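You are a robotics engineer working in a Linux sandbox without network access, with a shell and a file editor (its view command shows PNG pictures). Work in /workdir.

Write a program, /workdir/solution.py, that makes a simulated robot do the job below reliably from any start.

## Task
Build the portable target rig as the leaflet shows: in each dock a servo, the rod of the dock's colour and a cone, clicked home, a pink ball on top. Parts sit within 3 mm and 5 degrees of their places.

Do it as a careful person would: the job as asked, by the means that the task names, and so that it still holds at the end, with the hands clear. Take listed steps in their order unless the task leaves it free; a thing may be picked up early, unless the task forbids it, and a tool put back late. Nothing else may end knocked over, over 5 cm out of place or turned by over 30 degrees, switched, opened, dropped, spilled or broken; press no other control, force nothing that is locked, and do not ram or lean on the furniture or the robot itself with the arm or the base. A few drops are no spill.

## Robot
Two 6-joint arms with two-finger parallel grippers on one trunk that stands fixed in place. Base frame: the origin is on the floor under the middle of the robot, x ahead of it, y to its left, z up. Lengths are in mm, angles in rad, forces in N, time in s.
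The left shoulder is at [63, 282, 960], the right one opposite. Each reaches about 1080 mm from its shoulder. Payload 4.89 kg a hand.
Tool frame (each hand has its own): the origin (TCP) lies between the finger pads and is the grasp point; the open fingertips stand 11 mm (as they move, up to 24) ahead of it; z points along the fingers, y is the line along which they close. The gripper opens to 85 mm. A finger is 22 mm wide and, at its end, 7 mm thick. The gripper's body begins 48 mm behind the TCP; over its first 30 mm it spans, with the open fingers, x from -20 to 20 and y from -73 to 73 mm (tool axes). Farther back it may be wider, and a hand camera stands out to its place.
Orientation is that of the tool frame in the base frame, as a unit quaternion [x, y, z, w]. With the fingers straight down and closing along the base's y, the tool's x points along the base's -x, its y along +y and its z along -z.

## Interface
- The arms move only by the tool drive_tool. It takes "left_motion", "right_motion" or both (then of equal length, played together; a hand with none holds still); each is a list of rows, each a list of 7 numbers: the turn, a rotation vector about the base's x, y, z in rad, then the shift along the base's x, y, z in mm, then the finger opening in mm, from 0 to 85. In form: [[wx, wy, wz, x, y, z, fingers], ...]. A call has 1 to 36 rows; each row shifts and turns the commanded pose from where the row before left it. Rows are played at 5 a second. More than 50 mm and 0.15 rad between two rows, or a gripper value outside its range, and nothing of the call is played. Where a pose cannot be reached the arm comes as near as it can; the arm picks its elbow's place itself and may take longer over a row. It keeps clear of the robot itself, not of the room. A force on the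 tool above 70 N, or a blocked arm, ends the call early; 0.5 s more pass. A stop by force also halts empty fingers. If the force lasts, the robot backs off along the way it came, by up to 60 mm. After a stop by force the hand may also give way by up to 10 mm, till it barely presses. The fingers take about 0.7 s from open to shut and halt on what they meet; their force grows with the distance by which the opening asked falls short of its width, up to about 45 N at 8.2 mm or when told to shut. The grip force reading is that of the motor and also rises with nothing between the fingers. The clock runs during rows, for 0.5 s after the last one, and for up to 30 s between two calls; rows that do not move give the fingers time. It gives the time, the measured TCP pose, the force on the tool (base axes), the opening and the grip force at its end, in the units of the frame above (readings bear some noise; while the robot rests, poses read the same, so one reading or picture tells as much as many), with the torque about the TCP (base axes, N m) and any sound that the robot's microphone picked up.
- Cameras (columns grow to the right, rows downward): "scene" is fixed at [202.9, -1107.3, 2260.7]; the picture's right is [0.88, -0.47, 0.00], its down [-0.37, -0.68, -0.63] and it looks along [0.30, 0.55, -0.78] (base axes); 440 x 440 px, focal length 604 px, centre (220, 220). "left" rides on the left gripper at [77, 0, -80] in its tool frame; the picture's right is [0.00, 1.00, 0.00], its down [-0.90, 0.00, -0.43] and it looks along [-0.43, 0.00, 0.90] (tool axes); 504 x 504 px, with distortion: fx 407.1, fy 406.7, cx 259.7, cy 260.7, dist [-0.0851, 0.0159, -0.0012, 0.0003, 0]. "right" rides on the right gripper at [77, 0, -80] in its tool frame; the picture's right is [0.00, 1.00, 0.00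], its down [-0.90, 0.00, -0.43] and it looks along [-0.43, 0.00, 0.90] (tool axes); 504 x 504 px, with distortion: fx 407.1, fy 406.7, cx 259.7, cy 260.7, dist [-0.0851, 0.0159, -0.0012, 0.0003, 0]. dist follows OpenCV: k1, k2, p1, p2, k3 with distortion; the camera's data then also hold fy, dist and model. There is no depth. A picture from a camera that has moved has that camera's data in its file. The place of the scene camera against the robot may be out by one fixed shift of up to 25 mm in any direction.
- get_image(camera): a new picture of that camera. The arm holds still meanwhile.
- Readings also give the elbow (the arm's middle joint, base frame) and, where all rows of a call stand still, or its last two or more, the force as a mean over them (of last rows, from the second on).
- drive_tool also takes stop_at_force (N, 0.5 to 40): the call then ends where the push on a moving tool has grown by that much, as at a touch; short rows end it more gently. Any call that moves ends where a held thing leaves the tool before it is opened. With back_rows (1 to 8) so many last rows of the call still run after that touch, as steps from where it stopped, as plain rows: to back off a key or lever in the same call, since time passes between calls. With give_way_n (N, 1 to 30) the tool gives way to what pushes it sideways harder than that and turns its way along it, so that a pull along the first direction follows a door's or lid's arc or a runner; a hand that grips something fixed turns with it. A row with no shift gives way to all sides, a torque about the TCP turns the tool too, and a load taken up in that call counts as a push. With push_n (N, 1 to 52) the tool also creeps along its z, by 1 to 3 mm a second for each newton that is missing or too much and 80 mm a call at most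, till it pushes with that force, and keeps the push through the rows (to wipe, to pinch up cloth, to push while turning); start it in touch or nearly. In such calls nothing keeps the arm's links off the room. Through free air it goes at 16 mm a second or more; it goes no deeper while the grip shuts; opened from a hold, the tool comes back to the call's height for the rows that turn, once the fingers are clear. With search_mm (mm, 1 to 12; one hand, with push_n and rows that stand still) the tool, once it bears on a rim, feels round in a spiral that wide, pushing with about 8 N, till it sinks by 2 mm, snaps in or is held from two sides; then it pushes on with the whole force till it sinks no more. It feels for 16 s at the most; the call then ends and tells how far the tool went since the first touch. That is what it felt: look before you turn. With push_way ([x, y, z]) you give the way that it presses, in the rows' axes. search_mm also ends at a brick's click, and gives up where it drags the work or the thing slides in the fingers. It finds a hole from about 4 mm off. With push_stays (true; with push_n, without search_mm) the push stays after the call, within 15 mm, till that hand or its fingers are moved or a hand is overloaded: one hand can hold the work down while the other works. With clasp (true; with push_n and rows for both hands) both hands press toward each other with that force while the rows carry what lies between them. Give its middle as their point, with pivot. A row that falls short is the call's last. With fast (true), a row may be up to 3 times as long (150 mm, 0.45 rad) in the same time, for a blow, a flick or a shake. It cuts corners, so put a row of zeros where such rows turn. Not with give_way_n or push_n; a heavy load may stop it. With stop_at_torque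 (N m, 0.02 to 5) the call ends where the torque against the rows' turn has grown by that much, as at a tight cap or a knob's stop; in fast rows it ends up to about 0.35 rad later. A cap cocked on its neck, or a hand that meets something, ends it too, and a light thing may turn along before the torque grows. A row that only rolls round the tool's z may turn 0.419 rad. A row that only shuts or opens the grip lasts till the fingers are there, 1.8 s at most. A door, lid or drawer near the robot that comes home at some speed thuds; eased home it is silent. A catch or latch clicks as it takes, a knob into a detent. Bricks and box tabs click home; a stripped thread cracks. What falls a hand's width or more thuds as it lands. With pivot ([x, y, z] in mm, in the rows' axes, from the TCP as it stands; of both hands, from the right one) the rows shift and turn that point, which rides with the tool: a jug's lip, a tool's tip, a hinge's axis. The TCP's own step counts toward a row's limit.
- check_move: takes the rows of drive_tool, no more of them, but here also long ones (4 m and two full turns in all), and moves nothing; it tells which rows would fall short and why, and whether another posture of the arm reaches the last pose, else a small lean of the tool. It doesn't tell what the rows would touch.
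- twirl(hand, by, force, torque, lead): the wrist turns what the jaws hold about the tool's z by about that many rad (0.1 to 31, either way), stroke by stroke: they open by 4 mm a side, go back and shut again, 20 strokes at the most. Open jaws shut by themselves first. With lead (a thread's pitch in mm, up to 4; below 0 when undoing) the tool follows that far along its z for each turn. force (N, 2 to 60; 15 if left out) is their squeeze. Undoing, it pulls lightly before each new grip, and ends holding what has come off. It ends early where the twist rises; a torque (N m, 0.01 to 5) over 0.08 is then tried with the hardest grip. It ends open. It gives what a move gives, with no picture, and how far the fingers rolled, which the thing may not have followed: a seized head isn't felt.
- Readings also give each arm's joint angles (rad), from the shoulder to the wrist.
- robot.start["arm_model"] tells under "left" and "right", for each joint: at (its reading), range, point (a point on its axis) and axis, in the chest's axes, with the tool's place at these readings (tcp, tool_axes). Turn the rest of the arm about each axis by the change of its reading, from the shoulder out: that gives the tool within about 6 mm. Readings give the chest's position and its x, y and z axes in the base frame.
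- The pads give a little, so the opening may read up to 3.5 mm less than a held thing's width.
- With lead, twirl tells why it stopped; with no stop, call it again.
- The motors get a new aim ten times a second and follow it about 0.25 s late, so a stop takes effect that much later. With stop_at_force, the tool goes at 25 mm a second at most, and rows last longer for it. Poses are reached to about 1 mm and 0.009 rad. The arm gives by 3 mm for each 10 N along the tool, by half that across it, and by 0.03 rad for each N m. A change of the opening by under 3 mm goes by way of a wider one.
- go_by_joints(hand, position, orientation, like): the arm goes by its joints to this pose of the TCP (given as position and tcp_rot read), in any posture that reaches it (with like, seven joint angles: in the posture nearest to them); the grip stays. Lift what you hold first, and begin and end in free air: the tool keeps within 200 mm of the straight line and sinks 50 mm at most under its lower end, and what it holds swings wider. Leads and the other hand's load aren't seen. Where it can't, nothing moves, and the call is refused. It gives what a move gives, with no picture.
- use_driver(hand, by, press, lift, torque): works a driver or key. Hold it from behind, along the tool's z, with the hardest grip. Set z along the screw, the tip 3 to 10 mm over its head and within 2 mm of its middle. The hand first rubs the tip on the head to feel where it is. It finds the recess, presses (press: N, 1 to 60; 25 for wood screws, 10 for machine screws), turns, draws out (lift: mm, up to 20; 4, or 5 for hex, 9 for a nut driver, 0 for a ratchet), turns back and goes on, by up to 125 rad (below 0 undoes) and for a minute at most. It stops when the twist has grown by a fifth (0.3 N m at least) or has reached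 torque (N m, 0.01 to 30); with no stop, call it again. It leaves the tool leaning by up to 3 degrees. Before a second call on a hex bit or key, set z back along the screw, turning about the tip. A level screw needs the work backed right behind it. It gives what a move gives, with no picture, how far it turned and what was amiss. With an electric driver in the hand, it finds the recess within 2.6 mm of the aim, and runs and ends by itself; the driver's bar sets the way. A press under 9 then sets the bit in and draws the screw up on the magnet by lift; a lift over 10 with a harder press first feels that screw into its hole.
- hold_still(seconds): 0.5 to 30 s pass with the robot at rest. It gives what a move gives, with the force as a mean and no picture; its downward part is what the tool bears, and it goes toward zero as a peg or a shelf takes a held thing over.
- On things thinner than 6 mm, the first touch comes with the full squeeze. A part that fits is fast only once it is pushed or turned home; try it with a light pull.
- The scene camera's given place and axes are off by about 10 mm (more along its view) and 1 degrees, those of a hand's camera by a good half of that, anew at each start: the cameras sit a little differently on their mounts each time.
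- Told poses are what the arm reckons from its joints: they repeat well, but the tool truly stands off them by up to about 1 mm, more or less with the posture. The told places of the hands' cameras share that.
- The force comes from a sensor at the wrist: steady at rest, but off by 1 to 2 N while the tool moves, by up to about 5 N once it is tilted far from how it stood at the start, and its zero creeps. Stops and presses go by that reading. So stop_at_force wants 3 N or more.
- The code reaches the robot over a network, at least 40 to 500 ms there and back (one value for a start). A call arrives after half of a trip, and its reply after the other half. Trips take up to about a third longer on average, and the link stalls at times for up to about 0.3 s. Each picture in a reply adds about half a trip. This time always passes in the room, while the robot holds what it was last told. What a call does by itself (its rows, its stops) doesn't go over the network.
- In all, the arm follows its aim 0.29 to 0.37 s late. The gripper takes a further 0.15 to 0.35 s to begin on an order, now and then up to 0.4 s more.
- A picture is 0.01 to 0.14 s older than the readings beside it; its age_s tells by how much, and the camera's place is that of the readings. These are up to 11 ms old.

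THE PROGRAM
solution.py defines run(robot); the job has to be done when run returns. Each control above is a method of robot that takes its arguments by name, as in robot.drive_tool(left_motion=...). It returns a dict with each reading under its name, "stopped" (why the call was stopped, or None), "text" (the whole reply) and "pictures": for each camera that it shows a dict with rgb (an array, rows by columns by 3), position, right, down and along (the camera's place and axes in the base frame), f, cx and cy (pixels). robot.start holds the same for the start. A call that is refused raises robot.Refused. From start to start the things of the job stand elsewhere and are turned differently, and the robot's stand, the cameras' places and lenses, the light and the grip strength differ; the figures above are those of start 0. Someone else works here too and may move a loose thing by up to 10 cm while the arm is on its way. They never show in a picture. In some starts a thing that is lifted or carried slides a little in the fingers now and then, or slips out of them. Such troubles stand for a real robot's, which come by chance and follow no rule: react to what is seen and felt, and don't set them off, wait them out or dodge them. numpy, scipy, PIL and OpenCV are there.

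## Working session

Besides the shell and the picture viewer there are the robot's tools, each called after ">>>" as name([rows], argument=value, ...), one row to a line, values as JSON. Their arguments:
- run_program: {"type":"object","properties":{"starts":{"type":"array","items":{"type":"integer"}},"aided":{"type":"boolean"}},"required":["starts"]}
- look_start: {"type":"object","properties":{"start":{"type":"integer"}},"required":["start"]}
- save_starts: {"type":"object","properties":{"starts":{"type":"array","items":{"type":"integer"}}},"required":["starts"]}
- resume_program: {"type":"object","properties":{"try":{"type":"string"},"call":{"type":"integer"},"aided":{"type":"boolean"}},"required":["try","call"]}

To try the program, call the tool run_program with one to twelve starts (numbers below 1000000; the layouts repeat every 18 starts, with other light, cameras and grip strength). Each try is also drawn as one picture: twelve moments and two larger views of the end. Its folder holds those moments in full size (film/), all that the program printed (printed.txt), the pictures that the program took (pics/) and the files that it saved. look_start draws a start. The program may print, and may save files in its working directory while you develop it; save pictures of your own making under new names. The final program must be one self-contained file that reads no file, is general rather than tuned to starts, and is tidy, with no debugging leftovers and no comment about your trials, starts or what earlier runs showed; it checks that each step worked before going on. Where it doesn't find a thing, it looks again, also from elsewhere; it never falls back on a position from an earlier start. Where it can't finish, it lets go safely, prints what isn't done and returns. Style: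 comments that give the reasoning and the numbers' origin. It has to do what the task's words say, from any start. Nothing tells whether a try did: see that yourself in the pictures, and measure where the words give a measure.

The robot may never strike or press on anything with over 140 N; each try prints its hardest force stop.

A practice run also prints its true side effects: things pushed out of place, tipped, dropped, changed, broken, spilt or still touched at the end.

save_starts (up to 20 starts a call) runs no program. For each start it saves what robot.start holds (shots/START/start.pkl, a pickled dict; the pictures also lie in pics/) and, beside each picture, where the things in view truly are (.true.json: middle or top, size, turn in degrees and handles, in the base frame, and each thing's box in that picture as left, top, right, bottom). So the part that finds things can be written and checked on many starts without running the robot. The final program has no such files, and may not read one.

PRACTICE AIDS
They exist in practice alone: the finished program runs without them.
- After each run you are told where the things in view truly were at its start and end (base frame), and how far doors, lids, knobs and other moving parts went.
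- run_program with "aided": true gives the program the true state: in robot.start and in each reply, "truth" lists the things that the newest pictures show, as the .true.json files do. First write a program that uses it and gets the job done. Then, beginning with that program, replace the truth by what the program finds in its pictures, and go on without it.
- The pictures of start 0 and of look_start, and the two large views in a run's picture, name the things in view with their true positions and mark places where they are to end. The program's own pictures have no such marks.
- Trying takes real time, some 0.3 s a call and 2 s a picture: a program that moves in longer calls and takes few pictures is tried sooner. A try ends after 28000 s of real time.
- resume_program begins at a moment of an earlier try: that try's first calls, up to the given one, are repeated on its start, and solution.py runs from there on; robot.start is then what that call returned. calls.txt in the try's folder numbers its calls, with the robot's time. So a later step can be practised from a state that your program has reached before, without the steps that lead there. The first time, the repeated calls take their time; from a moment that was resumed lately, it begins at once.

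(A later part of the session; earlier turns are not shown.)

View /tmp/a.png

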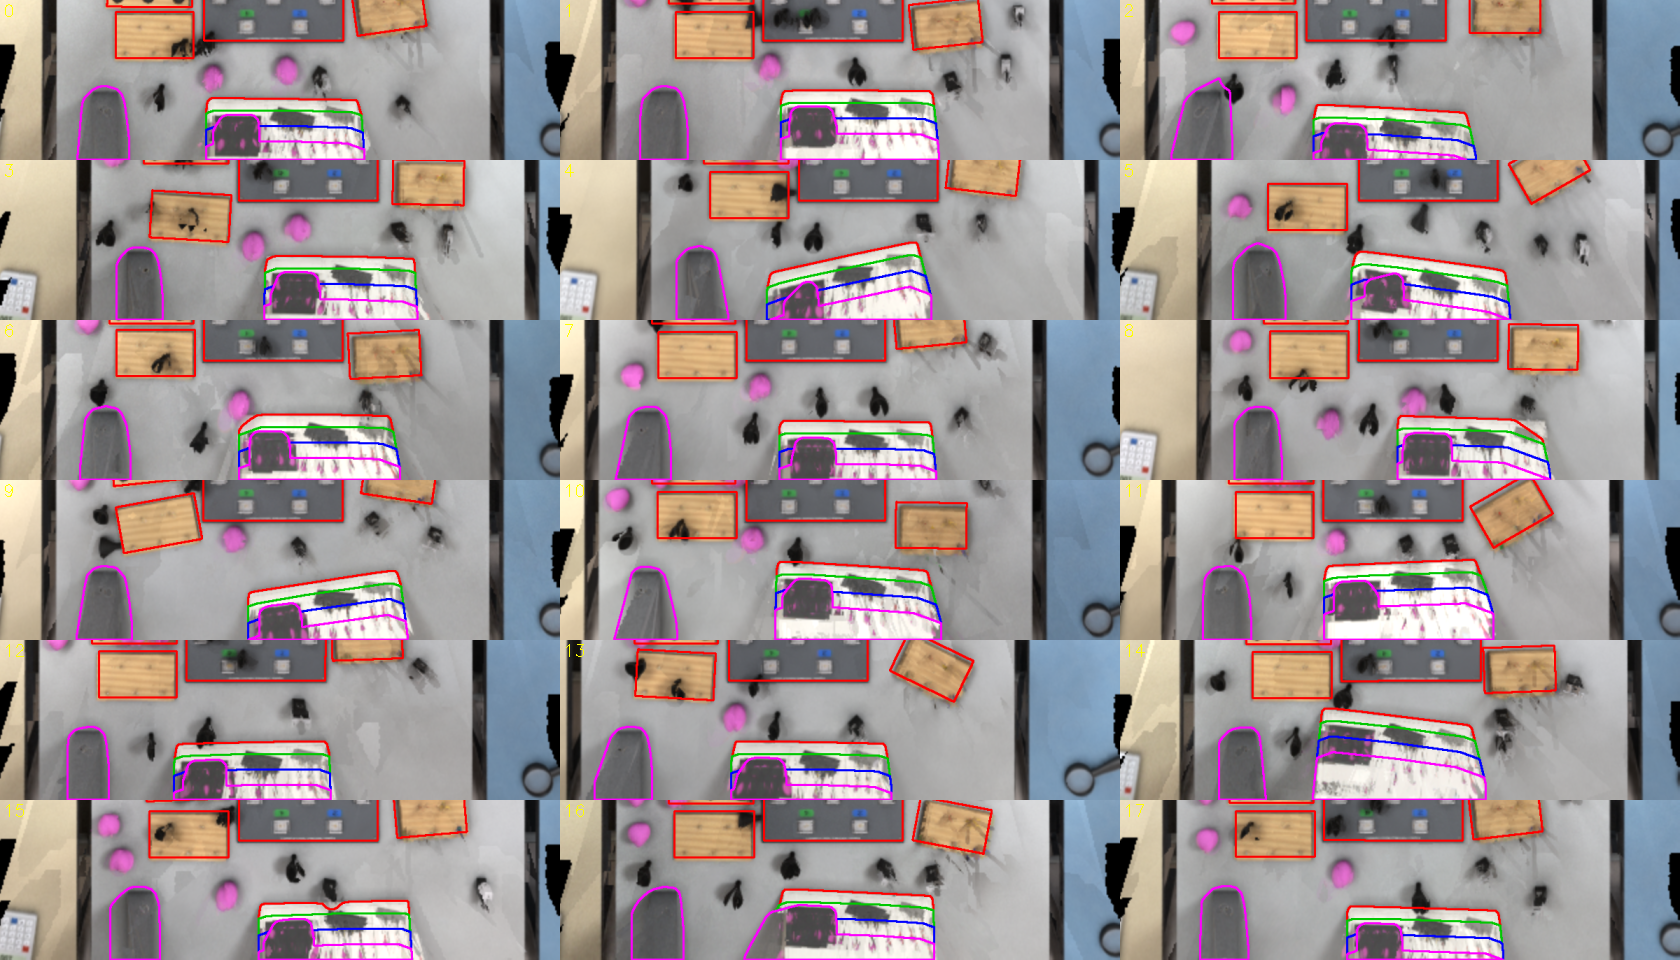

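```bash
cd /workdir; ls; wc -l src/*.py
```

```text
ba0.py
build.py
cache
cal0.pkl
dev.py
e1.py
e2.py
e3.py
mc.py
me.py
mf.py
mk.sh
mod0.py
mont.py
pics
rr.py
runs
sheet.py
shots
solution.py
src
start0
t.py
t1.py
t2.py
t3.py
td.py
tp.py
truth.py
v
vm.py
x_ball.py
x_collect.py
x_debug.py
x_drop.py
x_probe.py
x_t.py
xlib.py
   167 src/10_geometry.py
   205 src/20_models.py
   272 src/30_vision.py
    90 src/35_plate.py
   137 src/37_ground.py
   233 src/40_arm.py
   151 src/45_grips.py
   191 src/47_plan.py
    96 src/50_hands.py
   204 src/60_finding.py
    69 src/65_close.py
   411 src/70_job.py
  2226 total
```

```bash
cd /workdir; cat src/37_ground.py; cat rr.py; cat x_debug.py
```

```text
# ---------------------------------------------------------------------------
# The ground: a map of the table with all that is not a part
# ---------------------------------------------------------------------------
class Ground:
    """Heights on a grid whose rows run along x: plate, docks, wooden boards and tall things at the back."""

    CELL, ORIGIN, SHAPE = 2.0, np.array([540.0, -800.0]), (360, 800)
    TALL = 340.0
    # The leaflet leans back at about 60 degrees to the table; it is taken to be steeper.
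    LEAFLET_SLOPE = rad(66)

    def __init__(self, views, plate, parts=()):
        self.plate = plate
        self.xy = np.indices(self.SHAPE).transpose(1, 2, 0) * self.CELL + self.ORIGIN
        clear = [view.open * (view.covered([part.body for part in parts]) < 0.05) for view in views]
        colour = self.from_above(views, clear, TABLE_Z)
        level, tinted = colour.mean(2), norm(chroma(colour), axis=2) > 0.22
        on_plate = self.seen_from(plate)
        plate_top = (np.abs(on_plate) < PLATE_HALF).all(2)

        # The floor, and the gaps to the next tables, are dark.
        grey = max(self.patches(self.opened((level > 0.65) & ~tinted, 12)), key=np.sum)
        self.table = self.hull(grey)

        self.height = np.where(plate_top, PLATE_H, 0.0)
        for at in DOCK_AT.values():
            self.height[(np.abs(on_plate - at) < (17, 21)).all(2)] = DOCK_RIM
        self.bodies = [Body(PLATE, plate)]
        # The rod rack is 195 mm long; the two trays are 220 and 240 mm long, and lower.
        for top in (TRAY_H, RACK_H):
            colour = self.from_above(views, clear, TABLE_Z + top)
            wood = (norm(chroma(colour) - chroma(LOOKS["wood"]), axis=2) < 0.22) & (colour.max(2) > 0.4) & self.table
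            for patch in self.patches(self.opened(wood, 4), 4000):
                middle, size, degrees = cv2.minAreaRect(self.xy[patch].astype(np.float32))
                if (max(size) < 210) == (top == RACK_H):
                    T, half = upright((*middle, TABLE_Z), rad(degrees)), np.array(size) / 2
                    self.bodies.append(Body([box(both(half[0]), both(half[1]), (0, top), "wood")], T))
                    self.height[(np.abs(self.seen_from(T)) < half + 1).all(2)] = top
        # What is tall spoils the estimate of the lighting, so that is made again without it.
        tall = np.zeros(self.SHAPE, bool)
        for _ in range(3):
            shade = level / self.lighting(level, grey & ~plate_top & ~self.grown(tall, 20))
            # The leaflet is paler than the table; other things are darker, though not as black as the parts.
            pale = self.tall_things(self.opened((shade > 1.15) & ~tinted, 3))
            dark = self.tall_things(self.opened((shade > 0.35) & (shade < 0.76), 20))
            tall = ~self.opened(~(pale | dark), 25)
        self.height[tall] = self.TALL
        self.bare = self.table & ~tinted & (self.height == 0) & (np.abs(shade - 0.95) < 0.3)
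        for part in parts:
            self.height[(self.height == self.TALL) & (norm(self.xy - part.middle[:2], axis=2) < 42)] = 0
        leaflet = (self.height == self.TALL) & self.grown(pale, 30) & ~dark
        level_tops = self.height * ~leaflet
        self.steps = [(TABLE_Z + top, self.away_from(level_tops >= top)) for top in np.unique(level_tops)[1:]]
        self.beside_leaflet = self.away_from(leaflet)
        # Its face meets the table up to 10 mm before the edge that shows.
        depths = [self.xy @ (np.cos(yaw), np.sin(yaw)) for yaw in rad(np.arange(-20, 21, 2))]
        self.behind_leaflet = np.min([depth - depth[pale].min(initial=1e4) for depth in depths], 0) + 10

    def tall_things(self, odd):
        """Seen from the front, what is tall covers the table right up to the map's far border."""
        tall = np.zeros(self.SHAPE, bool)
        for patch in self.patches(odd & self.table & (self.height == 0), 5000):
            if patch[-40].any():
                tall |= self.grown(np.maximum.accumulate(self.hull(patch)), 4)
        return tall

    def from_above(self, views, clear, z):
        """The median colour that the views show at each cell, were it at height z (0 where none shows it)."""
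        points = np.dstack([self.xy, np.full(self.SHAPE, z)])[::2, ::2]
        layers = []
        for view, mask in zip(views, clear):
            uv = view.project(points)
            seen = view.within(uv, 2) & (view.sample(mask, uv) > 0)
            layers.append(np.where(seen[..., None], view.sample(view.colour, uv), np.inf))
        layers = np.sort(layers, axis=0)
        median = np.take_along_axis(layers, np.isfinite(layers).sum(0, keepdims=True) // 2 % len(layers), 0)[0]
        return np.pad(cv2.resize(np.where(np.isfinite(median), median, 0).astype(np.float32), self.SHAPE[::-1]),
                      ((0, 1), (0, 1), (0, 0)), "edge")[1:, 1:]

    def lighting(self, level, mask):
        """A smooth surface through the brightness of the bare table."""
        x, y = (self.xy.transpose(2, 0, 1) - self.xy.mean((0, 1))[:, None, None]) / 500
        terms = np.stack([x ** i * y ** j for i in range(3) for j in range(4 - i)], -1)
        smooth = np.ones(self.SHAPE)
        for limit in (0.3, 0.2, 0.12, 0.08):
            use = mask & (np.abs(level / smooth - 1) < limit)
            smooth = np.maximum(terms @ np.linalg.lstsq(terms[use][::7], level[use][::7], rcond=None)[0], 0.3)
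        return smooth

    def away_from(self, mask):
        return cv2.distanceTransform((~mask).astype(np.uint8), cv2.DIST_L2, cv2.DIST_MASK_PRECISE) * self.CELL

    def grown(self, mask, mm):
        return self.away_from(mask) <= mm

    def opened(self, mask, mm):
        return self.grown(~self.grown(~mask, mm), mm)

    def patches(self, mask, least=0.0):
        """The connected pieces of a mask that cover at least so many square mm."""
        count, labels, stats, _ = cv2.connectedComponentsWithStats(mask.astype(np.uint8))
        return [labels == k for k in range(1, count) if stats[k, cv2.CC_STAT_AREA] * self.CELL ** 2 >= least]

    def hull(self, mask):
        corners = cv2.convexHull(cv2.findNonZero(mask.astype(np.uint8)))
        return cv2.fillConvexPoly(np.zeros(self.SHAPE, np.uint8), corners, 1) > 0

    def seen_from(self, T):
        return (self.xy - T[:2, 3]) @ T[:2, :2]

    def cells(self, points):
        cell = np.rint((np.asarray(points)[..., :2] - self.ORIGIN) / self.CELL).astype(int)
        return np.clip(cell[..., 0], 0, self.SHAPE[0] - 1), np.clip(cell[..., 1], 0, self.SHAPE[1] - 1)

    def read(self, image, points):
        return image[self.cells(points)]

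    def distance(self, points):
        cells, z = self.cells(points), points[..., 2]
        over_leaflet = ((z - TABLE_Z) * np.cos(self.LEAFLET_SLOPE)
                        - self.behind_leaflet[cells] * np.sin(self.LEAFLET_SLOPE))
        least = np.minimum(z - TABLE_Z, np.maximum(self.beside_leaflet[cells], over_leaflet))
        for top, away in self.steps:
            beside = away[cells]
            least = np.minimum(least, np.where(beside > 0, np.hypot(beside, np.maximum(z - top, 0)), z - top))
        return least


class UnseenGround:
    """Before the first look: things may stand anywhere up to the height of the longest rod, and tall ones at the back."""

    @staticmethod
    def distance(points):
        x, z = points[..., 0], points[..., 2] - TABLE_Z
        return np.minimum(z - max(ROD_LENGTH.values()) - 10, np.hypot(np.maximum(970 - x, 0), np.maximum(z - Ground.TALL, 0)))
from dev import *
start=pickle.load(open('shots/0/start.pkl','rb'))
arms={h:Arm(h,start) for h in HANDS}
class Run:
    def __init__(s,name):
        s.dir=glob.glob(f'/workdir/runs/{name}')[0]; s.D=pickle.load(open(s.dir+'/dump.pkl','rb'))
        s.pics=sorted(glob.glob(s.dir+'/pics/*.png'),key=lambda f:int(os.path.basename(f).split('_')[0]))[3:]
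        s.cams={h:Camera() for h in HANDS}
        for h,(m,z,g) in s.D['cams'].items(): s.cams[h].mount,s.cams[h].zoom,s.cams[h].grey=m,z,g
        s.plate=s.D['plate']
    def view(s,n):
        p=json.load(open(s.pics[n][:-4]+'.json')); p['rgb']=cv2.imread(s.pics[n])[...,::-1].copy()
        e=s.D['views'][n]; return View(p,s.cams[e['hand']],e['gap'])
    def entries(s,n): return [e for e in s.D['log'] if e['view']==n]
    def parts(s,n): return [Part(*p) for p in s.entries(n)[0]['parts']]
    def ground(s):
        if s.D.get('ground'):
            g=Ground.__new__(Ground); g.__dict__.update(s.D['ground']); g.xy=np.indices(g.SHAPE).transpose(1,2,0)*g.CELL+g.ORIGIN
            g.bodies=[Body(PLATE,g.plate)]+[Body([Polytope(c,'wood')],T) for c,T in g.boards]
            g.steps=[(TABLE_Z+top,g.away_from(g.height>=top)) for top in np.unique(g.height)[1:]]
            return g
        return Ground([s.view(n) for n in range(22)],s.plate,[Part(*p) for p in s.D['log'][0]['parts']])
    def show(s,ns,out,cols=4,k=1,crop=None):
        ims=[];lab=[]
        for n in ns:
            v=s.view(n); B=[Body(PLATE if sh=='plate' else SOLIDS[sh],T) for e in s.entries(n) for sh,T in e['seen']]
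            ims.append(draw(v,B,k=k) if crop is None else draw(v,B,k=k,crop=(B[0].T[:3,3] if B else v.tool[:3,3],crop))); lab.append('#%d '%n+' '.join(e['tag'] for e in s.entries(n)))
        mont(ims,out,cols,1,lab)
import pickle, time, traceback
LOG = []
_last = {}
def fmt(x):
    if isinstance(x, np.ndarray):
        if x.shape == (6,): x = x * [57.3, 57.3, 57.3, 1, 1, 1]
        return '[' + ' '.join('%.1f' % v for v in x.ravel()) + ']'
    if isinstance(x, (float, np.floating)): return '%.2f' % x
    if isinstance(x, Move):
        return '%s %s(%d,%d,%d l%d)->%s cost %.1f tilt %d w%d' % (x.hand, x.part.shape, *x.part.middle, np.degrees(x.part.lean), x.goal.dock or fmt(x.goal.middle), x.cost, np.degrees(np.arctan2(-x.grip.T[2, 0], -x.grip.T[2, 2])).round(), x.grip.width)
    if isinstance(x, Nudge): return 'NUDGE %s %s%s by %s cost %.1f' % (x.hand, x.part.shape, fmt(x.part.middle), fmt(x.end[:3, 3] - x.start[:3, 3]), x.cost)
    if isinstance(x, View): return '#%d' % x.number
    if isinstance(x, (Part, Body)): return ''
    return str(x)
_f = open('log.txt', 'w')
def note(*words):
    job = _last['job']
    _f.write('%6.1f ' % job.hands['left'].readings['t'] + ' '.join(map(fmt, words)) + '\n'); _f.flush()
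    views = [w for w in words if isinstance(w, View)]
    if views:
        seen = [(w.shape, w.T) if isinstance(w, Part) else ('plate', w.T) for w in words if isinstance(w, (Part, Body))]
        LOG.append(dict(tag=words[0], view=views[0].number, seen=seen, text=' '.join(map(fmt, words)), parts=[(p.shape, p.T, p.dock) for p in job.parts], plate=job.ground.plate))
VIEWS = []
_look = Hand.look
def look(self):
    v = _look(self); v.number = len(VIEWS); VIEWS.append(dict(gap=v.gap, hand=self.name)); return v
Hand.look = look
_play = Hand.play
def play(self, rows, **o):
    r = _play(self, rows, **o)
    extra = {k: v for k, v in self.readings.items() if 'out of reach' in k or 'leant' in k or 'hardest' in k}
    for k in extra: del self.readings[k]
    heard = self.readings.pop('heard', None)
    if extra or (r and 'as much as was asked' not in r) or heard not in (None, 'snap'): note('  !', self.name, self.tool[:3, 3], (r or '')[:110], extra, heard)
    return r
Hand.play = play
_init = Job.__init__
def init(self, robot): _init(self, robot); _last['job'] = self
Job.__init__ = init
_print = print
def print(*a):
    _print(*[str(x)[:110] for x in a]); note('PRINT', *map(str, a))
    if str(a[0]).startswith('Interrupted'): note(traceback.format_exc())
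_run = run
def run(robot):
    t = time.process_time()
    try: _run(robot)
    except Exception: _print(traceback.format_exc()[-1500:])
    job = _last['job']
    import resource; _print('cpu %.0f views %d MB %d' % (time.process_time() - t, len(VIEWS), resource.getrusage(0).ru_maxrss / 1000))
    pickle.dump(dict(log=LOG, views=VIEWS, cams={n: (h.camera.mount, h.camera.zoom, h.camera.grey) for n, h in job.hands.items()}, parts=[(p.shape, p.T, p.dock) for p in job.parts], plate=job.ground and job.ground.plate, ground=job.ground and dict(plate=job.ground.plate, table=job.ground.table, bare=job.ground.bare, height=job.ground.height.astype(np.float32), boards=[(b.solids[0].corners, b.T) for b in job.ground.bodies[1:]])), open('dump.pkl', 'wb'))
```

```bash
cd /workdir; cat src/47_plan.py; cat src/70_job.py
```

```text
# ---------------------------------------------------------------------------
# Planning: which part goes where next, and with which hand and grip
# ---------------------------------------------------------------------------
# start is the part's pose, turned by a symmetry so that start @ grip.T is the tool's pose.
Move = namedtuple("Move", "cost hand part start grip goal")
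# A push with the shut fingertips, from one tool pose to another.
Nudge = namedtuple("Nudge", "cost hand part start end")
# A take that costs more than this is cramped: under about 6 mm of room, or at the end of the arm's reach.
EASY = 6.5
# A part can be in the hand's way from this far off.
NEAR = 150.0


def cheapest(moves):
    return sorted(moves, key=lambda move: move.cost)


class Planner:
    """Plans for one state of the table."""

    def __init__(self, arms, ground, parts):
        self.arms, self.ground, self.parts = arms, ground, parts
        self.loose = [part for part in parts if not part.dock]
        self.known_takes = {}

    def open_seats(self, kind):
        done = [part.dock for part in self.parts if part.kind == kind]
        return [seated(kind, dock, self.ground.plate) for dock in DOCK_AT if dock not in done]

    def ready_seats(self, kind):
        """The open seats that have their part of the kind before in place."""
        under = KINDS[KINDS.index(kind) - 1]
        return [seat for seat in self.open_seats(kind)
                if kind == "servo" or any(part.dock == seat.dock and part.kind == under for part in self.parts)]

    def room(self, without, extra=()):
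        return Room(self.ground, [part for part in self.parts if part not in without] + list(extra))

    def later_room(self, kind):
        """The room as it will be when all parts of this kind, and of those before it, are fitted."""
        kinds = KINDS[:KINDS.index(kind) + 1]
        return self.room([part for part in self.loose if part.kind in kinds],
                         [seat for earlier in kinds for seat in self.open_seats(earlier)])

    def takes_in(self, room, part):
        """All ways to take a part, as moves without a goal, the best first."""
        takes = []
        for fallen in (False, True):
            if part.lean > 0.1 or not takes:
                rated = [(rate(arm, room, part.shape, grip, part.T), hand, grip)
                         for hand, arm in self.arms.items() for grip in grips(part.shape, fallen)]
                takes += [Move(cost + grip.cost, hand, part, start, grip, None)
                          for (cost, start), hand, grip in rated if cost < np.inf]
        return cheapest(takes)

    def takes(self, part):
        if part not in self.known_takes:
            self.known_takes[part] = self.takes_in(self.room([part]), part)
        return self.known_takes[part]

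    def easy_takes(self, room, part):
        """The takes that are not cramped, provided that there is a plain way to the best of them."""
        takes = [take for take in self.takes_in(room, part) if take.cost < EASY + 3 * (part.lean > 0.1)]
        for take in takes[:1]:
            arm, lifted = self.arms[take.hand], raised(take.start @ take.grip.T, LIFT[part.kind])
            if not Passage(arm, room, carried_spheres(part.shape, take.grip), lifted, arm.parked).plain(14.0):
                return []
        return takes

    def has_way(self, move, now):
        """Whether the hand can get from where it is now to the part, and with it to the goal."""
        arm, whole, room = self.arms[move.hand], self.room([]), self.room([move.part])
        if isinstance(move, Nudge):
            return bool(Passage(arm, whole, hand_spheres(0), now, backed(move.start, BACK_OFF)).any())
        shape, grip = move.part.shape, move.grip
        taking, putting = move.start @ grip.T, rate(arm, room, shape, grip, move.goal.T)[1] @ grip.T
        lifted, above = raised(taking, lift_for(move.part, room)), raised(putting, LIFT[move.part.kind])
        return bool(Passage(arm, whole, hand_spheres(grip.opening), now, backed(taking, BACK_OFF)).any()
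                    and Passage(arm, room, carried_spheres(shape, grip), lifted, above).any())

    def moves_to(self, goal, takes, room):
        """The best two of those takes that also let the part be put at a goal."""
        moves = []
        for take in takes:
            if len(moves) < 2 or take.cost < moves[1].cost - 2:
                cost = rate(self.arms[take.hand], room, goal.shape, take.grip, goal.T)[0]
                if cost < np.inf:
                    moves = cheapest(moves + [take._replace(cost=take.cost + cost, goal=goal)])
        return moves[:2]

    def wanted(self, kind):
        """The loose parts of a kind for which a seat is ready."""
        return [part for part in self.loose if any(seat.shape == part.shape for seat in self.ready_seats(kind))]

    def fittings(self, kind):
        """Moves that fit a part of this kind. The far seats come first: they are hard to reach over the near ones."""
        parts = self.wanted(kind)
        side = np.sign(sum(part.middle[1] - self.ground.plate[1, 3] for part in parts))
        for seat in sorted(self.ready_seats(kind), key=lambda seat: side * seat.T[1, 3] - 0.5 * seat.T[0, 3]):
            in_the_way = [part for part in self.loose if gap_between(part, seat) < 0]
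            yield from cheapest(move for part in parts if part.shape == seat.shape and in_the_way in ([], [part])
                                for move in self.moves_to(seat, self.takes(part), self.room([part])))[:4]

    def is_awkward(self, part):
        """Whether a part stands where the towers will, or where they will wall it in."""
        towers = [seated(kind, dock, self.ground.plate) for kind in KINDS for dock in DOCK_AT]
        if min(gap_between(part, tower) for tower in towers) < 25:
            return True
        return not self.easy_takes(self.later_room(part.kind), part)

    def spots(self, part, keep_free=()):
        """Places on the bare table where a part could be put down, the roomy and near ones first."""
        ground, others = self.ground, [other.middle[:2] for other in self.parts if other is not part]
        xy = ground.xy[::12, ::12].reshape(-1, 2)
        edge = ground.read(ground.away_from(~ground.bare), xy)
        crowd = norm(xy[:, None] - np.reshape(others, (-1, 2)), axis=2).min(1, initial=200)
        cost = (0.1 * norm(xy - part.middle[:2], axis=1) + 0.3 * np.abs(xy[:, 0] - 720)
                - np.minimum(edge, 70) - np.minimum(crowd, 120))
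        apart = norm(xy[:, None] - np.reshape(keep_free, (-1, 2)), axis=2).min(1, initial=200)
        usable = np.flatnonzero((edge > 36) & (crowd > 72) & (apart > NEAR))
        chosen = []
        for at in xy[usable[np.argsort(cost[usable])]]:
            if all(norm(at - other) > 60 for other in chosen):
                chosen.append(at)
        return [Part(part.shape, T) for at in chosen[:20] for T in resting_poses(part, at)]

    def clearings(self, part, keep_free=()):
        """Moves that put a part down where it is easy to take and to fit from, now and later."""
        room, later = self.room([part]), self.later_room(part.kind)
        seats = [seat for seat in self.open_seats(part.kind) if seat.shape == part.shape]
        for spot in self.spots(part, keep_free) if self.takes(part) else []:
            moves = self.moves_to(spot, self.takes(part), room)
            if moves:
                onward = self.easy_takes(later, spot)
                fitting_room = self.room([other for other in self.loose if other.kind == part.kind])
                if any(self.moves_to(seat, onward, fitting_room) for seat in seats):
                    yield from moves

    def nudges(self, part):
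        """Pushes that bring a part which cannot be gripped to where it can, or at least to where there is more room."""
        room, beads, found = self.room([part]), BEADS[part.shape], []
        others = np.reshape([other.middle[:2] for other in self.parts if other is not part], (-1, 2))
        for yaw in heading(part.T[:3, 2]) + np.arange(12) * np.pi / 6:
            way, lengths = turn(yaw * EZ) @ EX, np.arange(10, 91, 10)
            # A part may graze what it passes, but it has to stay well on the table.
            passing = apply(part.T, beads[:, :3]) + lengths[:, None, None] * way + 3 * EZ
            free = ((room.clearance(passing, 0.8 * beads[:, 3]) > 0)
                    & ~self.ground.read(self.ground.grown(~self.ground.table, 60), part.middle + lengths[:, None] * way))
            lengths = lengths[np.logical_and.accumulate(free)]
            for hand, arm in self.arms.items():
                starts, ends, cost = strokes(arm, room, part, way, lengths)
                for k in np.flatnonzero(np.isfinite(cost))[:0:-3]:
                    moved = Part(part.shape, shifted(part.T, lengths[k] * way))
                    crowd = norm(others - moved.middle[:2], axis=1).min(initial=130)
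                    found.append(Nudge(cost[k] - crowd / 10 + 10 * (not self.takes_in(room, moved)),
                                       hand, part, starts[k], ends[k]))
        return cheapest(found)

    def moves(self, kind, tidy):
        """What can be done toward fitting the next part of a kind, in the order of preference."""
        if tidy:
            for part in self.loose:
                if part.kind in ("cone", "ball") and part.kind != kind and self.is_awkward(part):
                    yield from self.clearings(part)
        yield from self.fittings(kind)
        # No direct way: put a part down to take it anew, clear away what hems it or its seat in, or push it.
        wanted = self.wanted(kind)
        for part in wanted:
            yield from self.clearings(part)
        for part in wanted:
            places = [thing.middle[:2] for thing in [part] + self.ready_seats(kind) if thing.shape == part.shape]
            gaps = {other: norm(places - other.middle[:2], axis=1).min() for other in self.loose if other is not part}
            near = sorted((other for other in gaps if gaps[other] < NEAR), key=gaps.get)
            freed = Planner(self.arms, self.ground, [other for other in self.parts if other not in near])
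            if near and any(itertools.chain(freed.fittings(kind), freed.clearings(part))):
                for other in near:
                    yield from self.clearings(other, places)
        for part in wanted:
            yield from self.nudges(part)


def resting_poses(part, at):
    """How a part may be put down on the table: upright if it can stand, and lying if it has fallen or is a rod."""
    turns = [turn(rad(yaw) * EZ) for yaw in {"servo": (0, 45, 90, 135), "rod": ()}.get(part.kind, (0,))]
    if part.kind == "rod" or part.lean > 0.5:
        lying = max(LYING[part.kind], key=lambda R: np.abs(R[2] @ part.T[2, :3]))
        turns += [turn(rad(yaw) * EZ) @ lying for yaw in range(0, 360, 60)]
    poses = [pose(np.r_[at, 0] - R @ middle_of(part.shape), R) for R in turns]
    return [shifted(T, (TABLE_Z - Part(part.shape, T).bounds[0][2]) * EZ) for T in poses]


# ---------------------------------------------------------------------------
# The job
# ---------------------------------------------------------------------------
# Twenty parts, a few that have to be put aside first, and as many steps again for troubles.
MOST_STEPS = 60


class Trouble(Exception):
    """Something is not as it was thought to be. The job goes on after a fresh look at the place, or at everything."""

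    def __init__(self, text, place=None):
        super().__init__(text)
        self.place = place


def is_loss(stopped):
    return "left the tool" in (stopped or "")


def is_over(tool, goal, lift):
    """Whether the tool can go down to its goal from here. A part that slid may be in its socket already."""
    offset = tool[:3, 3] - goal[:3, 3]
    return (norm(twist_between(tool, goal)[:3]) < 0.06
            and (norm(offset - lift * EZ) < 8 or (norm(offset[:2]) < 2.5 and -4 < offset[2] < lift)))


def note(*words):
    pass


class Job:
    def __init__(self, robot):
        readings = dict(robot.start)
        self.hands = {name: Hand(name, robot, readings) for name in HANDS}
        self.ground, self.parts = None, []
        self.random = np.random.default_rng(0)

    @property
    def planner(self):
        return Planner({name: hand.arm for name, hand in self.hands.items()}, self.ground, self.parts)

    def room(self):
        return Room(self.ground or UnseenGround, self.parts)

    def bodies(self, without=None):
        return self.ground.bodies + [part.body for part in self.parts if part is not without]

    # -- Moving through free air ---------------------------------------------
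    def go(self, hand, tool, spheres, pace=1.0):
        """Send the tool to a pose, slowly where it is cramped; False if there is no way."""
        passage = Passage(hand.arm, self.room(), spheres, hand.tool, tool)
        way = passage.any()
        if way:
            hand.travel(way, pace if passage.end_room.min() > 5 else 0.4)
        return bool(way)

    def reach(self, hand, tool, opening):
        """Go with an empty hand. The fingers need less room when they close on leaving and open on arriving."""
        if hand.opening > opening:
            hand.set_fingers(opening)
        there = self.go(hand, tool, hand_spheres(hand.opening)) and hand.miss(tool) < 4
        if there and hand.opening < opening:
            hand.set_fingers(opening)
        return there

    def park(self, hand):
        parked = hand.arm.parked
        if hand.miss(parked) > 15 and not self.reach(hand, parked, FULL_GAP):
            hand.move([hand.tool, backed(hand.tool, 50)], stop_at_force=15)
            self.reach(hand, parked, FULL_GAP)

    def use(self, name):
        for hand in self.hands.values():
            if hand.name != name:
                self.park(hand)
        return self.hands[name]

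    # -- Looking round ---------------------------------------------------------
    def sweep(self, hand, aims):
        """Views for a list of (target, distance, azimuth, pitch, roll); from farther off where there is no room."""
        self.use(hand.name)
        spheres, views = hand_spheres(FULL_GAP), []
        for target, distance, *angles in aims:
            tools = np.array([aimed(target, distance + extra, *angles) for extra in (0, 60, 120, 180)])
            q, usable = hand.arm.solve(tools)
            usable &= self.room().clearance(*hand.arm.spheres(q, spheres)) > 20
            if usable.any() and self.reach(hand, tools[usable.argmax()], FULL_GAP):
                views.append(hand.look())
        return views

    def survey(self):
        """Look over the whole table with both hands, calibrate on the plate, and map the ground and the parts.

        Each later survey looks from somewhat different places."""
        views, plate = [], None
        shift = self.random.uniform(-40, 40, 3) * (1, 1, 0) * (self.ground is not None)
        for hand in self.hands.values():
< truncated lines 291-330 >
...r.ready_seats(kind)]
            for part in find_parts(views, self.ground, self.parts, seats):
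                in_cone = [seat for seat in seats if seat.kind == part.kind == "ball" and norm(seat.middle - part.middle) < 6]
                self.parts.append(in_cone[0] if in_cone else part)
                note("found", part.shape, part.middle, np.degrees(part.lean))
        note("stock", len(self.parts))

    def inspect(self):
        """Look at the towers from both sides; True if every part shows in its place."""
        views = []
        for hand in self.hands.values():
            target = apply(self.ground.plate, (0, 70 * hand.side, 190))
            views += self.sweep(hand, [(target, 400, -35 * hand.side, 55, 0), (target, 400, 10 * hand.side, 50, 0)])
        for part in self.parts:
            note("inspect", part.shape, part.dock, np.array(filling(part, views, self.bodies(part), self.ground.plate)))
        self.take_stock(views)
        return self.knows_all()

    def knows_all(self):
        return self.ground is not None and len(self.parts) == sum(PART_COUNT.values())

    def check_neighbours(self, view, part):
        """The loose parts near one that is to be taken must still be where the plan has them."""
        for other in self.planner.loose:
            if (norm(other.middle - view.tool[:3, 3]) < 220
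                    and is_gone(other, [view], self.bodies(other) + [part.body], self.ground.plate)):
                self.parts[self.parts.index(other)] = part
                raise Trouble(f"a {other.name} is no longer in its place", other.middle)

    # -- Taking and putting ----------------------------------------------------
    def take(self, hand, move):
        """Pick a part up and return the grip as it really is; None if the part turns out to be fast in its seat."""
        part, grip = move.part, move.grip
        lying_rod = part.kind == "rod" and part.lean > 1
        if not self.reach(hand, backed(move.start @ grip.T, BACK_OFF), grip.opening):
            hand.arm.mishaps.append(move.start @ grip.T)
            raise Trouble(f"the hand did not get to the {part.name}", hand.tool[:3, 3])
        unladen, view = hand.load() if part.kind == "rod" else None, hand.look()
        self.parts.remove(part)
        merit, seen = measure_resting(Part(part.shape, move.start), view, self.bodies(), self.ground.plate)
        note("take", view, seen, merit, twist_between(move.start, seen.T))
        tool = seen.T @ grip.T

        def give_up(text):
            hand.arm.mishaps.append(tool)
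            hand.let_go(grip.opening)
            return Trouble(text, part.middle)

        # A lying rod that is seen end on shows little of itself.
        if merit < (0.12 if lying_rod else 0.3) or norm(seen.middle - part.middle) > 5:
            hand.arm.mishaps.append(move.start @ grip.T)
            raise Trouble(f"the {part.name} is not where it was", part.middle)
        self.check_neighbours(view, seen)
        touched = hand.move([view.tool, backed(tool, BACK_OFF - 5), tool], step=5, stop_at_force=7)
        if touched or hand.miss(tool) > 1.5: note("  met", touched, twist_between(tool, hand.tool), hand.read("force"))
        if hand.miss(tool) > 3:
            raise give_up(f"the fingers met something at the {part.name}")
        if lying_rod:
            # It is too thin to be gripped by sight alone: the fingertips feel for the ground under it.
            if touched or hand.move([tool, raised(tool, -3.5)], step=0.9, stop_at_force=4):
                hand.move([hand.tool, raised(hand.tool, 0.5)])
            note("  felt", hand.tool[:3, 3] - tool[:3, 3], hand.read("force"))
            tool = raised(tool, hand.tool[2, 3] - tool[2, 3])
            grip = grip._replace(T=inverse(seen.T) @ tool)
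        hand.set_fingers(BALL_OPENING if part.kind == "ball" else 0)
        note("shut", hand.gap, grip.width)
        if not -3.5 < hand.gap - shut_gap(part.shape, grip) < (10 if part.kind == "ball" else 2.5):
            raise give_up(f"the fingers did not get the {part.name}")
        stopped = hand.move([tool, raised(tool, lift_for(seen, self.room()))], step=5, stop_at_force=20)
        # A rod weighs under 0.5 N, and the reading is good to 1 N. One that has jammed in the rack lifts the rack.
        if (stopped and not is_loss(stopped)) or (part.kind == "rod" and hand.load() - unladen > 1.7):
            hand.move([hand.tool, tool], step=5, stop_at_force=20)
            seats = [seat for seat in self.planner.ready_seats(part.kind)
                     if seat.shape == part.shape and norm(seat.middle - seen.middle) < 3]
            if not seats:
                raise give_up(f"the {part.name} is caught on something")
            hand.let_go(grip.opening)
            self.parts += seats
            return None
        held = self.check_grip(hand, hand.look(), part.shape, grip, 2.5)
        if part.kind != "rod" and norm(held.T[:3, 3] - grip.T[:3, 3]) > 10:
            # Little of so short a part is left between the pads. It is still over its place, so it is taken anew.
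            hand.move([hand.tool, tool], step=2.5, stop_at_force=4)
            raise give_up(f"the {part.name} has slid in the fingers")
        return held

    def check_grip(self, hand, view, shape, grip, slack=0.0):
        """The grip as a view shows it now; a change of less than slack (mm) is passed over."""
        lost = hand.gap < 3
        if not lost:
            merit, seen = measure_held(shape, grip, view, self.bodies(), self.ground.plate)
            change = twist_between(inverse(grip.T), inverse(view.tool) @ seen.T)
            note("held", view, seen, merit, change, hand.gap)
            # The fingers do not shut on a ball, so only the picture can tell whether it is still there.
            lost = shape == "ball" and (is_gone(seen, [view], view.fingers(), self.ground.plate) or norm(change[3:]) > 24)
        if lost:
            hand.set_fingers(grip.opening)
            raise Trouble(f"the {Part(shape, None).name} has slipped from the fingers", hand.tool[:3, 3])
        if merit < 0.3 or max(norm(change[3:]), 60 * norm(change[:3])) < slack:
            return grip
        return grip._replace(T=inverse(seen.T) @ view.tool)

    def seat_in(self, view, goal, held):
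        """How far the view shows a seat to be from where it is reckoned; the hand's own errors are part of that."""
        plate = self.ground.plate
        if goal.kind == "servo":
            result = fit(PLATE, plate, (0.002, 0.002, 0.004, 1.5, 1.5, 0.6), pose(goal.T[:3, 3]), [view],
                         self.bodies()[1:] + [held.body])
            note("seat", view, Body(PLATE, result.T), result.quality, result.length, twist_between(plate, result.T))
            return result.T @ inverse(plate) if result.quality > 0.35 or result.length < 40 else None
        under = next(part for part in self.parts
                     if part.dock == goal.dock and part.kind == KINDS[KINDS.index(goal.kind) - 1])
        others = self.bodies(under) + [held.body]
        merit, seen = measure(under, (0.004, 0.004, 0.004, 1.2, 1.2, 0.6), pose(goal.T[:3, 3]), view, others, plate)
        note("seat", view, seen, merit, twist_between(under.T, seen.T))
        if merit > 0.35:
            return seen.T @ inverse(under.T)
        return None if is_gone(under, [view], others, plate) else np.eye(4)

    def click_home(self, hand, start, tool):
        """Lower a part into its socket; True once it is fast. It clicks at about 5 N."""
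        def still_loose(stopped):
            note("  press", hand.tool[:3, 3] - tool[:3, 3], hand.clicked, hand.read("force"))
            return not hand.clicked and not is_loss(stopped)

        def at_depth():
            return -6 < hand.tool[2, 3] - tool[2, 3] < 4

        hand.clicked = False
        pressing = still_loose(hand.move([start, raised(tool, start[2, 3] - tool[2, 3] - 3), raised(tool, -3)],
                                         step=2.5, stop_at_force=7))
        if pressing and hand.tool[2, 3] > tool[2, 3] + 3:
            pressing = still_loose(hand.wait(4, push_n=13, push_way=[0, 0, -1], search_mm=4))
        if pressing and at_depth() and still_loose(hand.wait(6, push_n=14, push_way=[0, 0, -1])) and at_depth():
            # No click was heard: a light pull tells whether the part is fast.
            deep = hand.tool
            hand.move([deep, raised(deep, 9)], step=1.5, stop_at_force=19)
            return hand.tool[2, 3] < deep[2, 3] + 2
        return hand.clicked

    def put(self, hand, grip, goal):
        """Put the held part at a goal. Returns None when that is done, and else the grip that still holds it."""
        # Fingertips may reach a little below a lying rod, so the table is felt for from a few mm higher.
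        slack = 4.0 if goal.kind == "rod" and goal.lean > 1 else 0.0
        lift, T = LIFT[goal.kind], None
        for _ in range(4):
            if T is None:
                cost, T = rate(hand.arm, self.room(), goal.shape, grip, raised(goal.T, slack))
                if cost == np.inf:
                    break
                # The foam ball is held lightly, so it is carried gently.
                if not self.go(hand, raised(T @ grip.T, lift), carried_spheres(goal.shape, grip),
                               0.6 if goal.kind == "ball" else 1.0):
                    break
            view = hand.look()
            grip = self.check_grip(hand, view, goal.shape, grip)
            if not is_over(view.tool, T @ grip.T, lift):
                T = None
                continue
            offset = self.seat_in(view, goal, Part(goal.shape, view.tool @ inverse(grip.T))) if goal.dock else np.eye(4)
            if offset is None:
                break
            tool = offset @ T @ grip.T
            if goal.dock and goal.kind != "ball":
                done = self.click_home(hand, view.tool, tool)
            else:
                stopped = hand.move([view.tool, raised(tool, lift - 3), raised(tool, -1 - slack)],
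                                    step=2.5, stop_at_force=4)
                note("set", hand.tool[:3, 3] - tool[:3, 3], hand.read("force"))
                # The bare table may be met early, by a part that has slid down; a cone must be met where it is.
                done = hand.tool[2, 3] < tool[2, 3] + 4 or not (goal.dock or is_loss(stopped))
            if done:
                hand.let_go(grip.opening)
                self.confirm(hand.look(), Part(goal.shape, raised(T, -slack), goal.dock), goal)
                return None
            hand.move([hand.tool, raised(hand.tool, lift + tool[2, 3] - hand.tool[2, 3])], step=5)
        return grip

    def confirm(self, view, placed, goal):
        merit, seen = measure_resting(placed, view, self.bodies(), self.ground.plate)
        note("after", view, seen, merit, twist_between(placed.T, seen.T))
        if merit < 0.15 or is_gone(placed, [view], self.bodies(), self.ground.plate):
            raise Trouble(f"the {goal.name} did not stay where it was put", goal.middle)
        self.parts.append(goal if goal.dock or merit < 0.35 else seen)

    def put_aside(self, hand, grip, part):
        """Get rid of a held part: where it came from, on a free spot, or as a last resort on whatever is beneath."""
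        for spot in [part] + self.planner.spots(Part(part.shape, hand.tool @ inverse(grip.T))):
            grip = self.put(hand, grip, spot)
            if grip is None:
                return
        hand.set_down()

    def carry_out(self, move):
        hand = self.use(move.hand)
        note("move", move)
        if isinstance(move, Nudge):
            return self.push(hand, move)
        grip = self.take(hand, move)
        grip = grip and self.put(hand, grip, move.goal)
        if grip:
            hand.arm.mishaps.append(move.start @ move.grip.T)
            self.put_aside(hand, grip, move.part)
            raise Trouble(f"the {move.part.name} could not be put in its place")

    def push(self, hand, nudge):
        """Push a part gently with the fingertips, and look where it has got to."""
        before = backed(nudge.start, BACK_OFF)
        hand.arm.mishaps.append(nudge.start)
        if self.reach(hand, before, 0.0):
            if not hand.move([hand.tool, before, nudge.start], step=5, stop_at_force=7):
                hand.move([nudge.start, nudge.end], step=4, stop_at_force=7)
                hand.move([hand.tool, nudge.start], step=10)
            hand.move([hand.tool, before], step=15)
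        self.parts.remove(nudge.part)
        self.look_round(nudge.part.middle)

    # -- The whole ---------------------------------------------------------------
    def next_move(self, tidy, in_order):
        """The leaflet's order is all servos, then the rods, the cones and the balls."""
        planner = self.planner
        for kind in filter(planner.wanted, KINDS):
            for move in planner.moves(kind, tidy):
                if planner.has_way(move, self.hands[move.hand].tool):
                    return move
            if in_order:
                break
        return None

    def build(self):
        """Move after move. A part that cannot be found or fitted holds up the rest for two surveys."""
        tidy, vain_surveys = True, 0
        for _ in range(MOST_STEPS):
            patient = vain_surveys < 2
            move = self.next_move(tidy, patient) if self.knows_all() or (self.ground and not patient) else None
            if move:
                try:
                    self.carry_out(move)
                    tidy = tidy and not (isinstance(move, Move) and move.goal.dock)
                except Trouble as trouble:
                    print(f"{trouble}; looking again")
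                    self.survey() if trouble.place is None else self.look_round(trouble.place)
                    tidy, vain_surveys = True, 0
            elif self.knows_all() and not self.planner.loose:
                if self.inspect():
                    return
            elif vain_surveys < 4:
                known = len(self.parts)
                self.survey()
                vain_surveys = 0 if len(self.parts) > known else vain_surveys + 1
            else:
                return

    def report(self):
        missing = [f"the {kind} in the {dock} dock" for dock in DOCK_AT for kind in KINDS
                   if not any(part.dock == dock and part.kind == kind for part in self.parts)]
        print(f"Not done: {', '.join(missing)}." if missing else "The rig is built.")


def run(robot):
    job = Job(robot)
    for _ in range(3):
        try:
            job.build()
            break
        except Exception as error:
            # After a refused call or a failed reckoning, too, the hands are emptied and the job is taken up again.
            print(f"Interrupted by {error!r}")
            for hand in job.hands.values():
                hand.set_down()
    for hand in job.hands.values():
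        job.park(hand)
    job.report()
```

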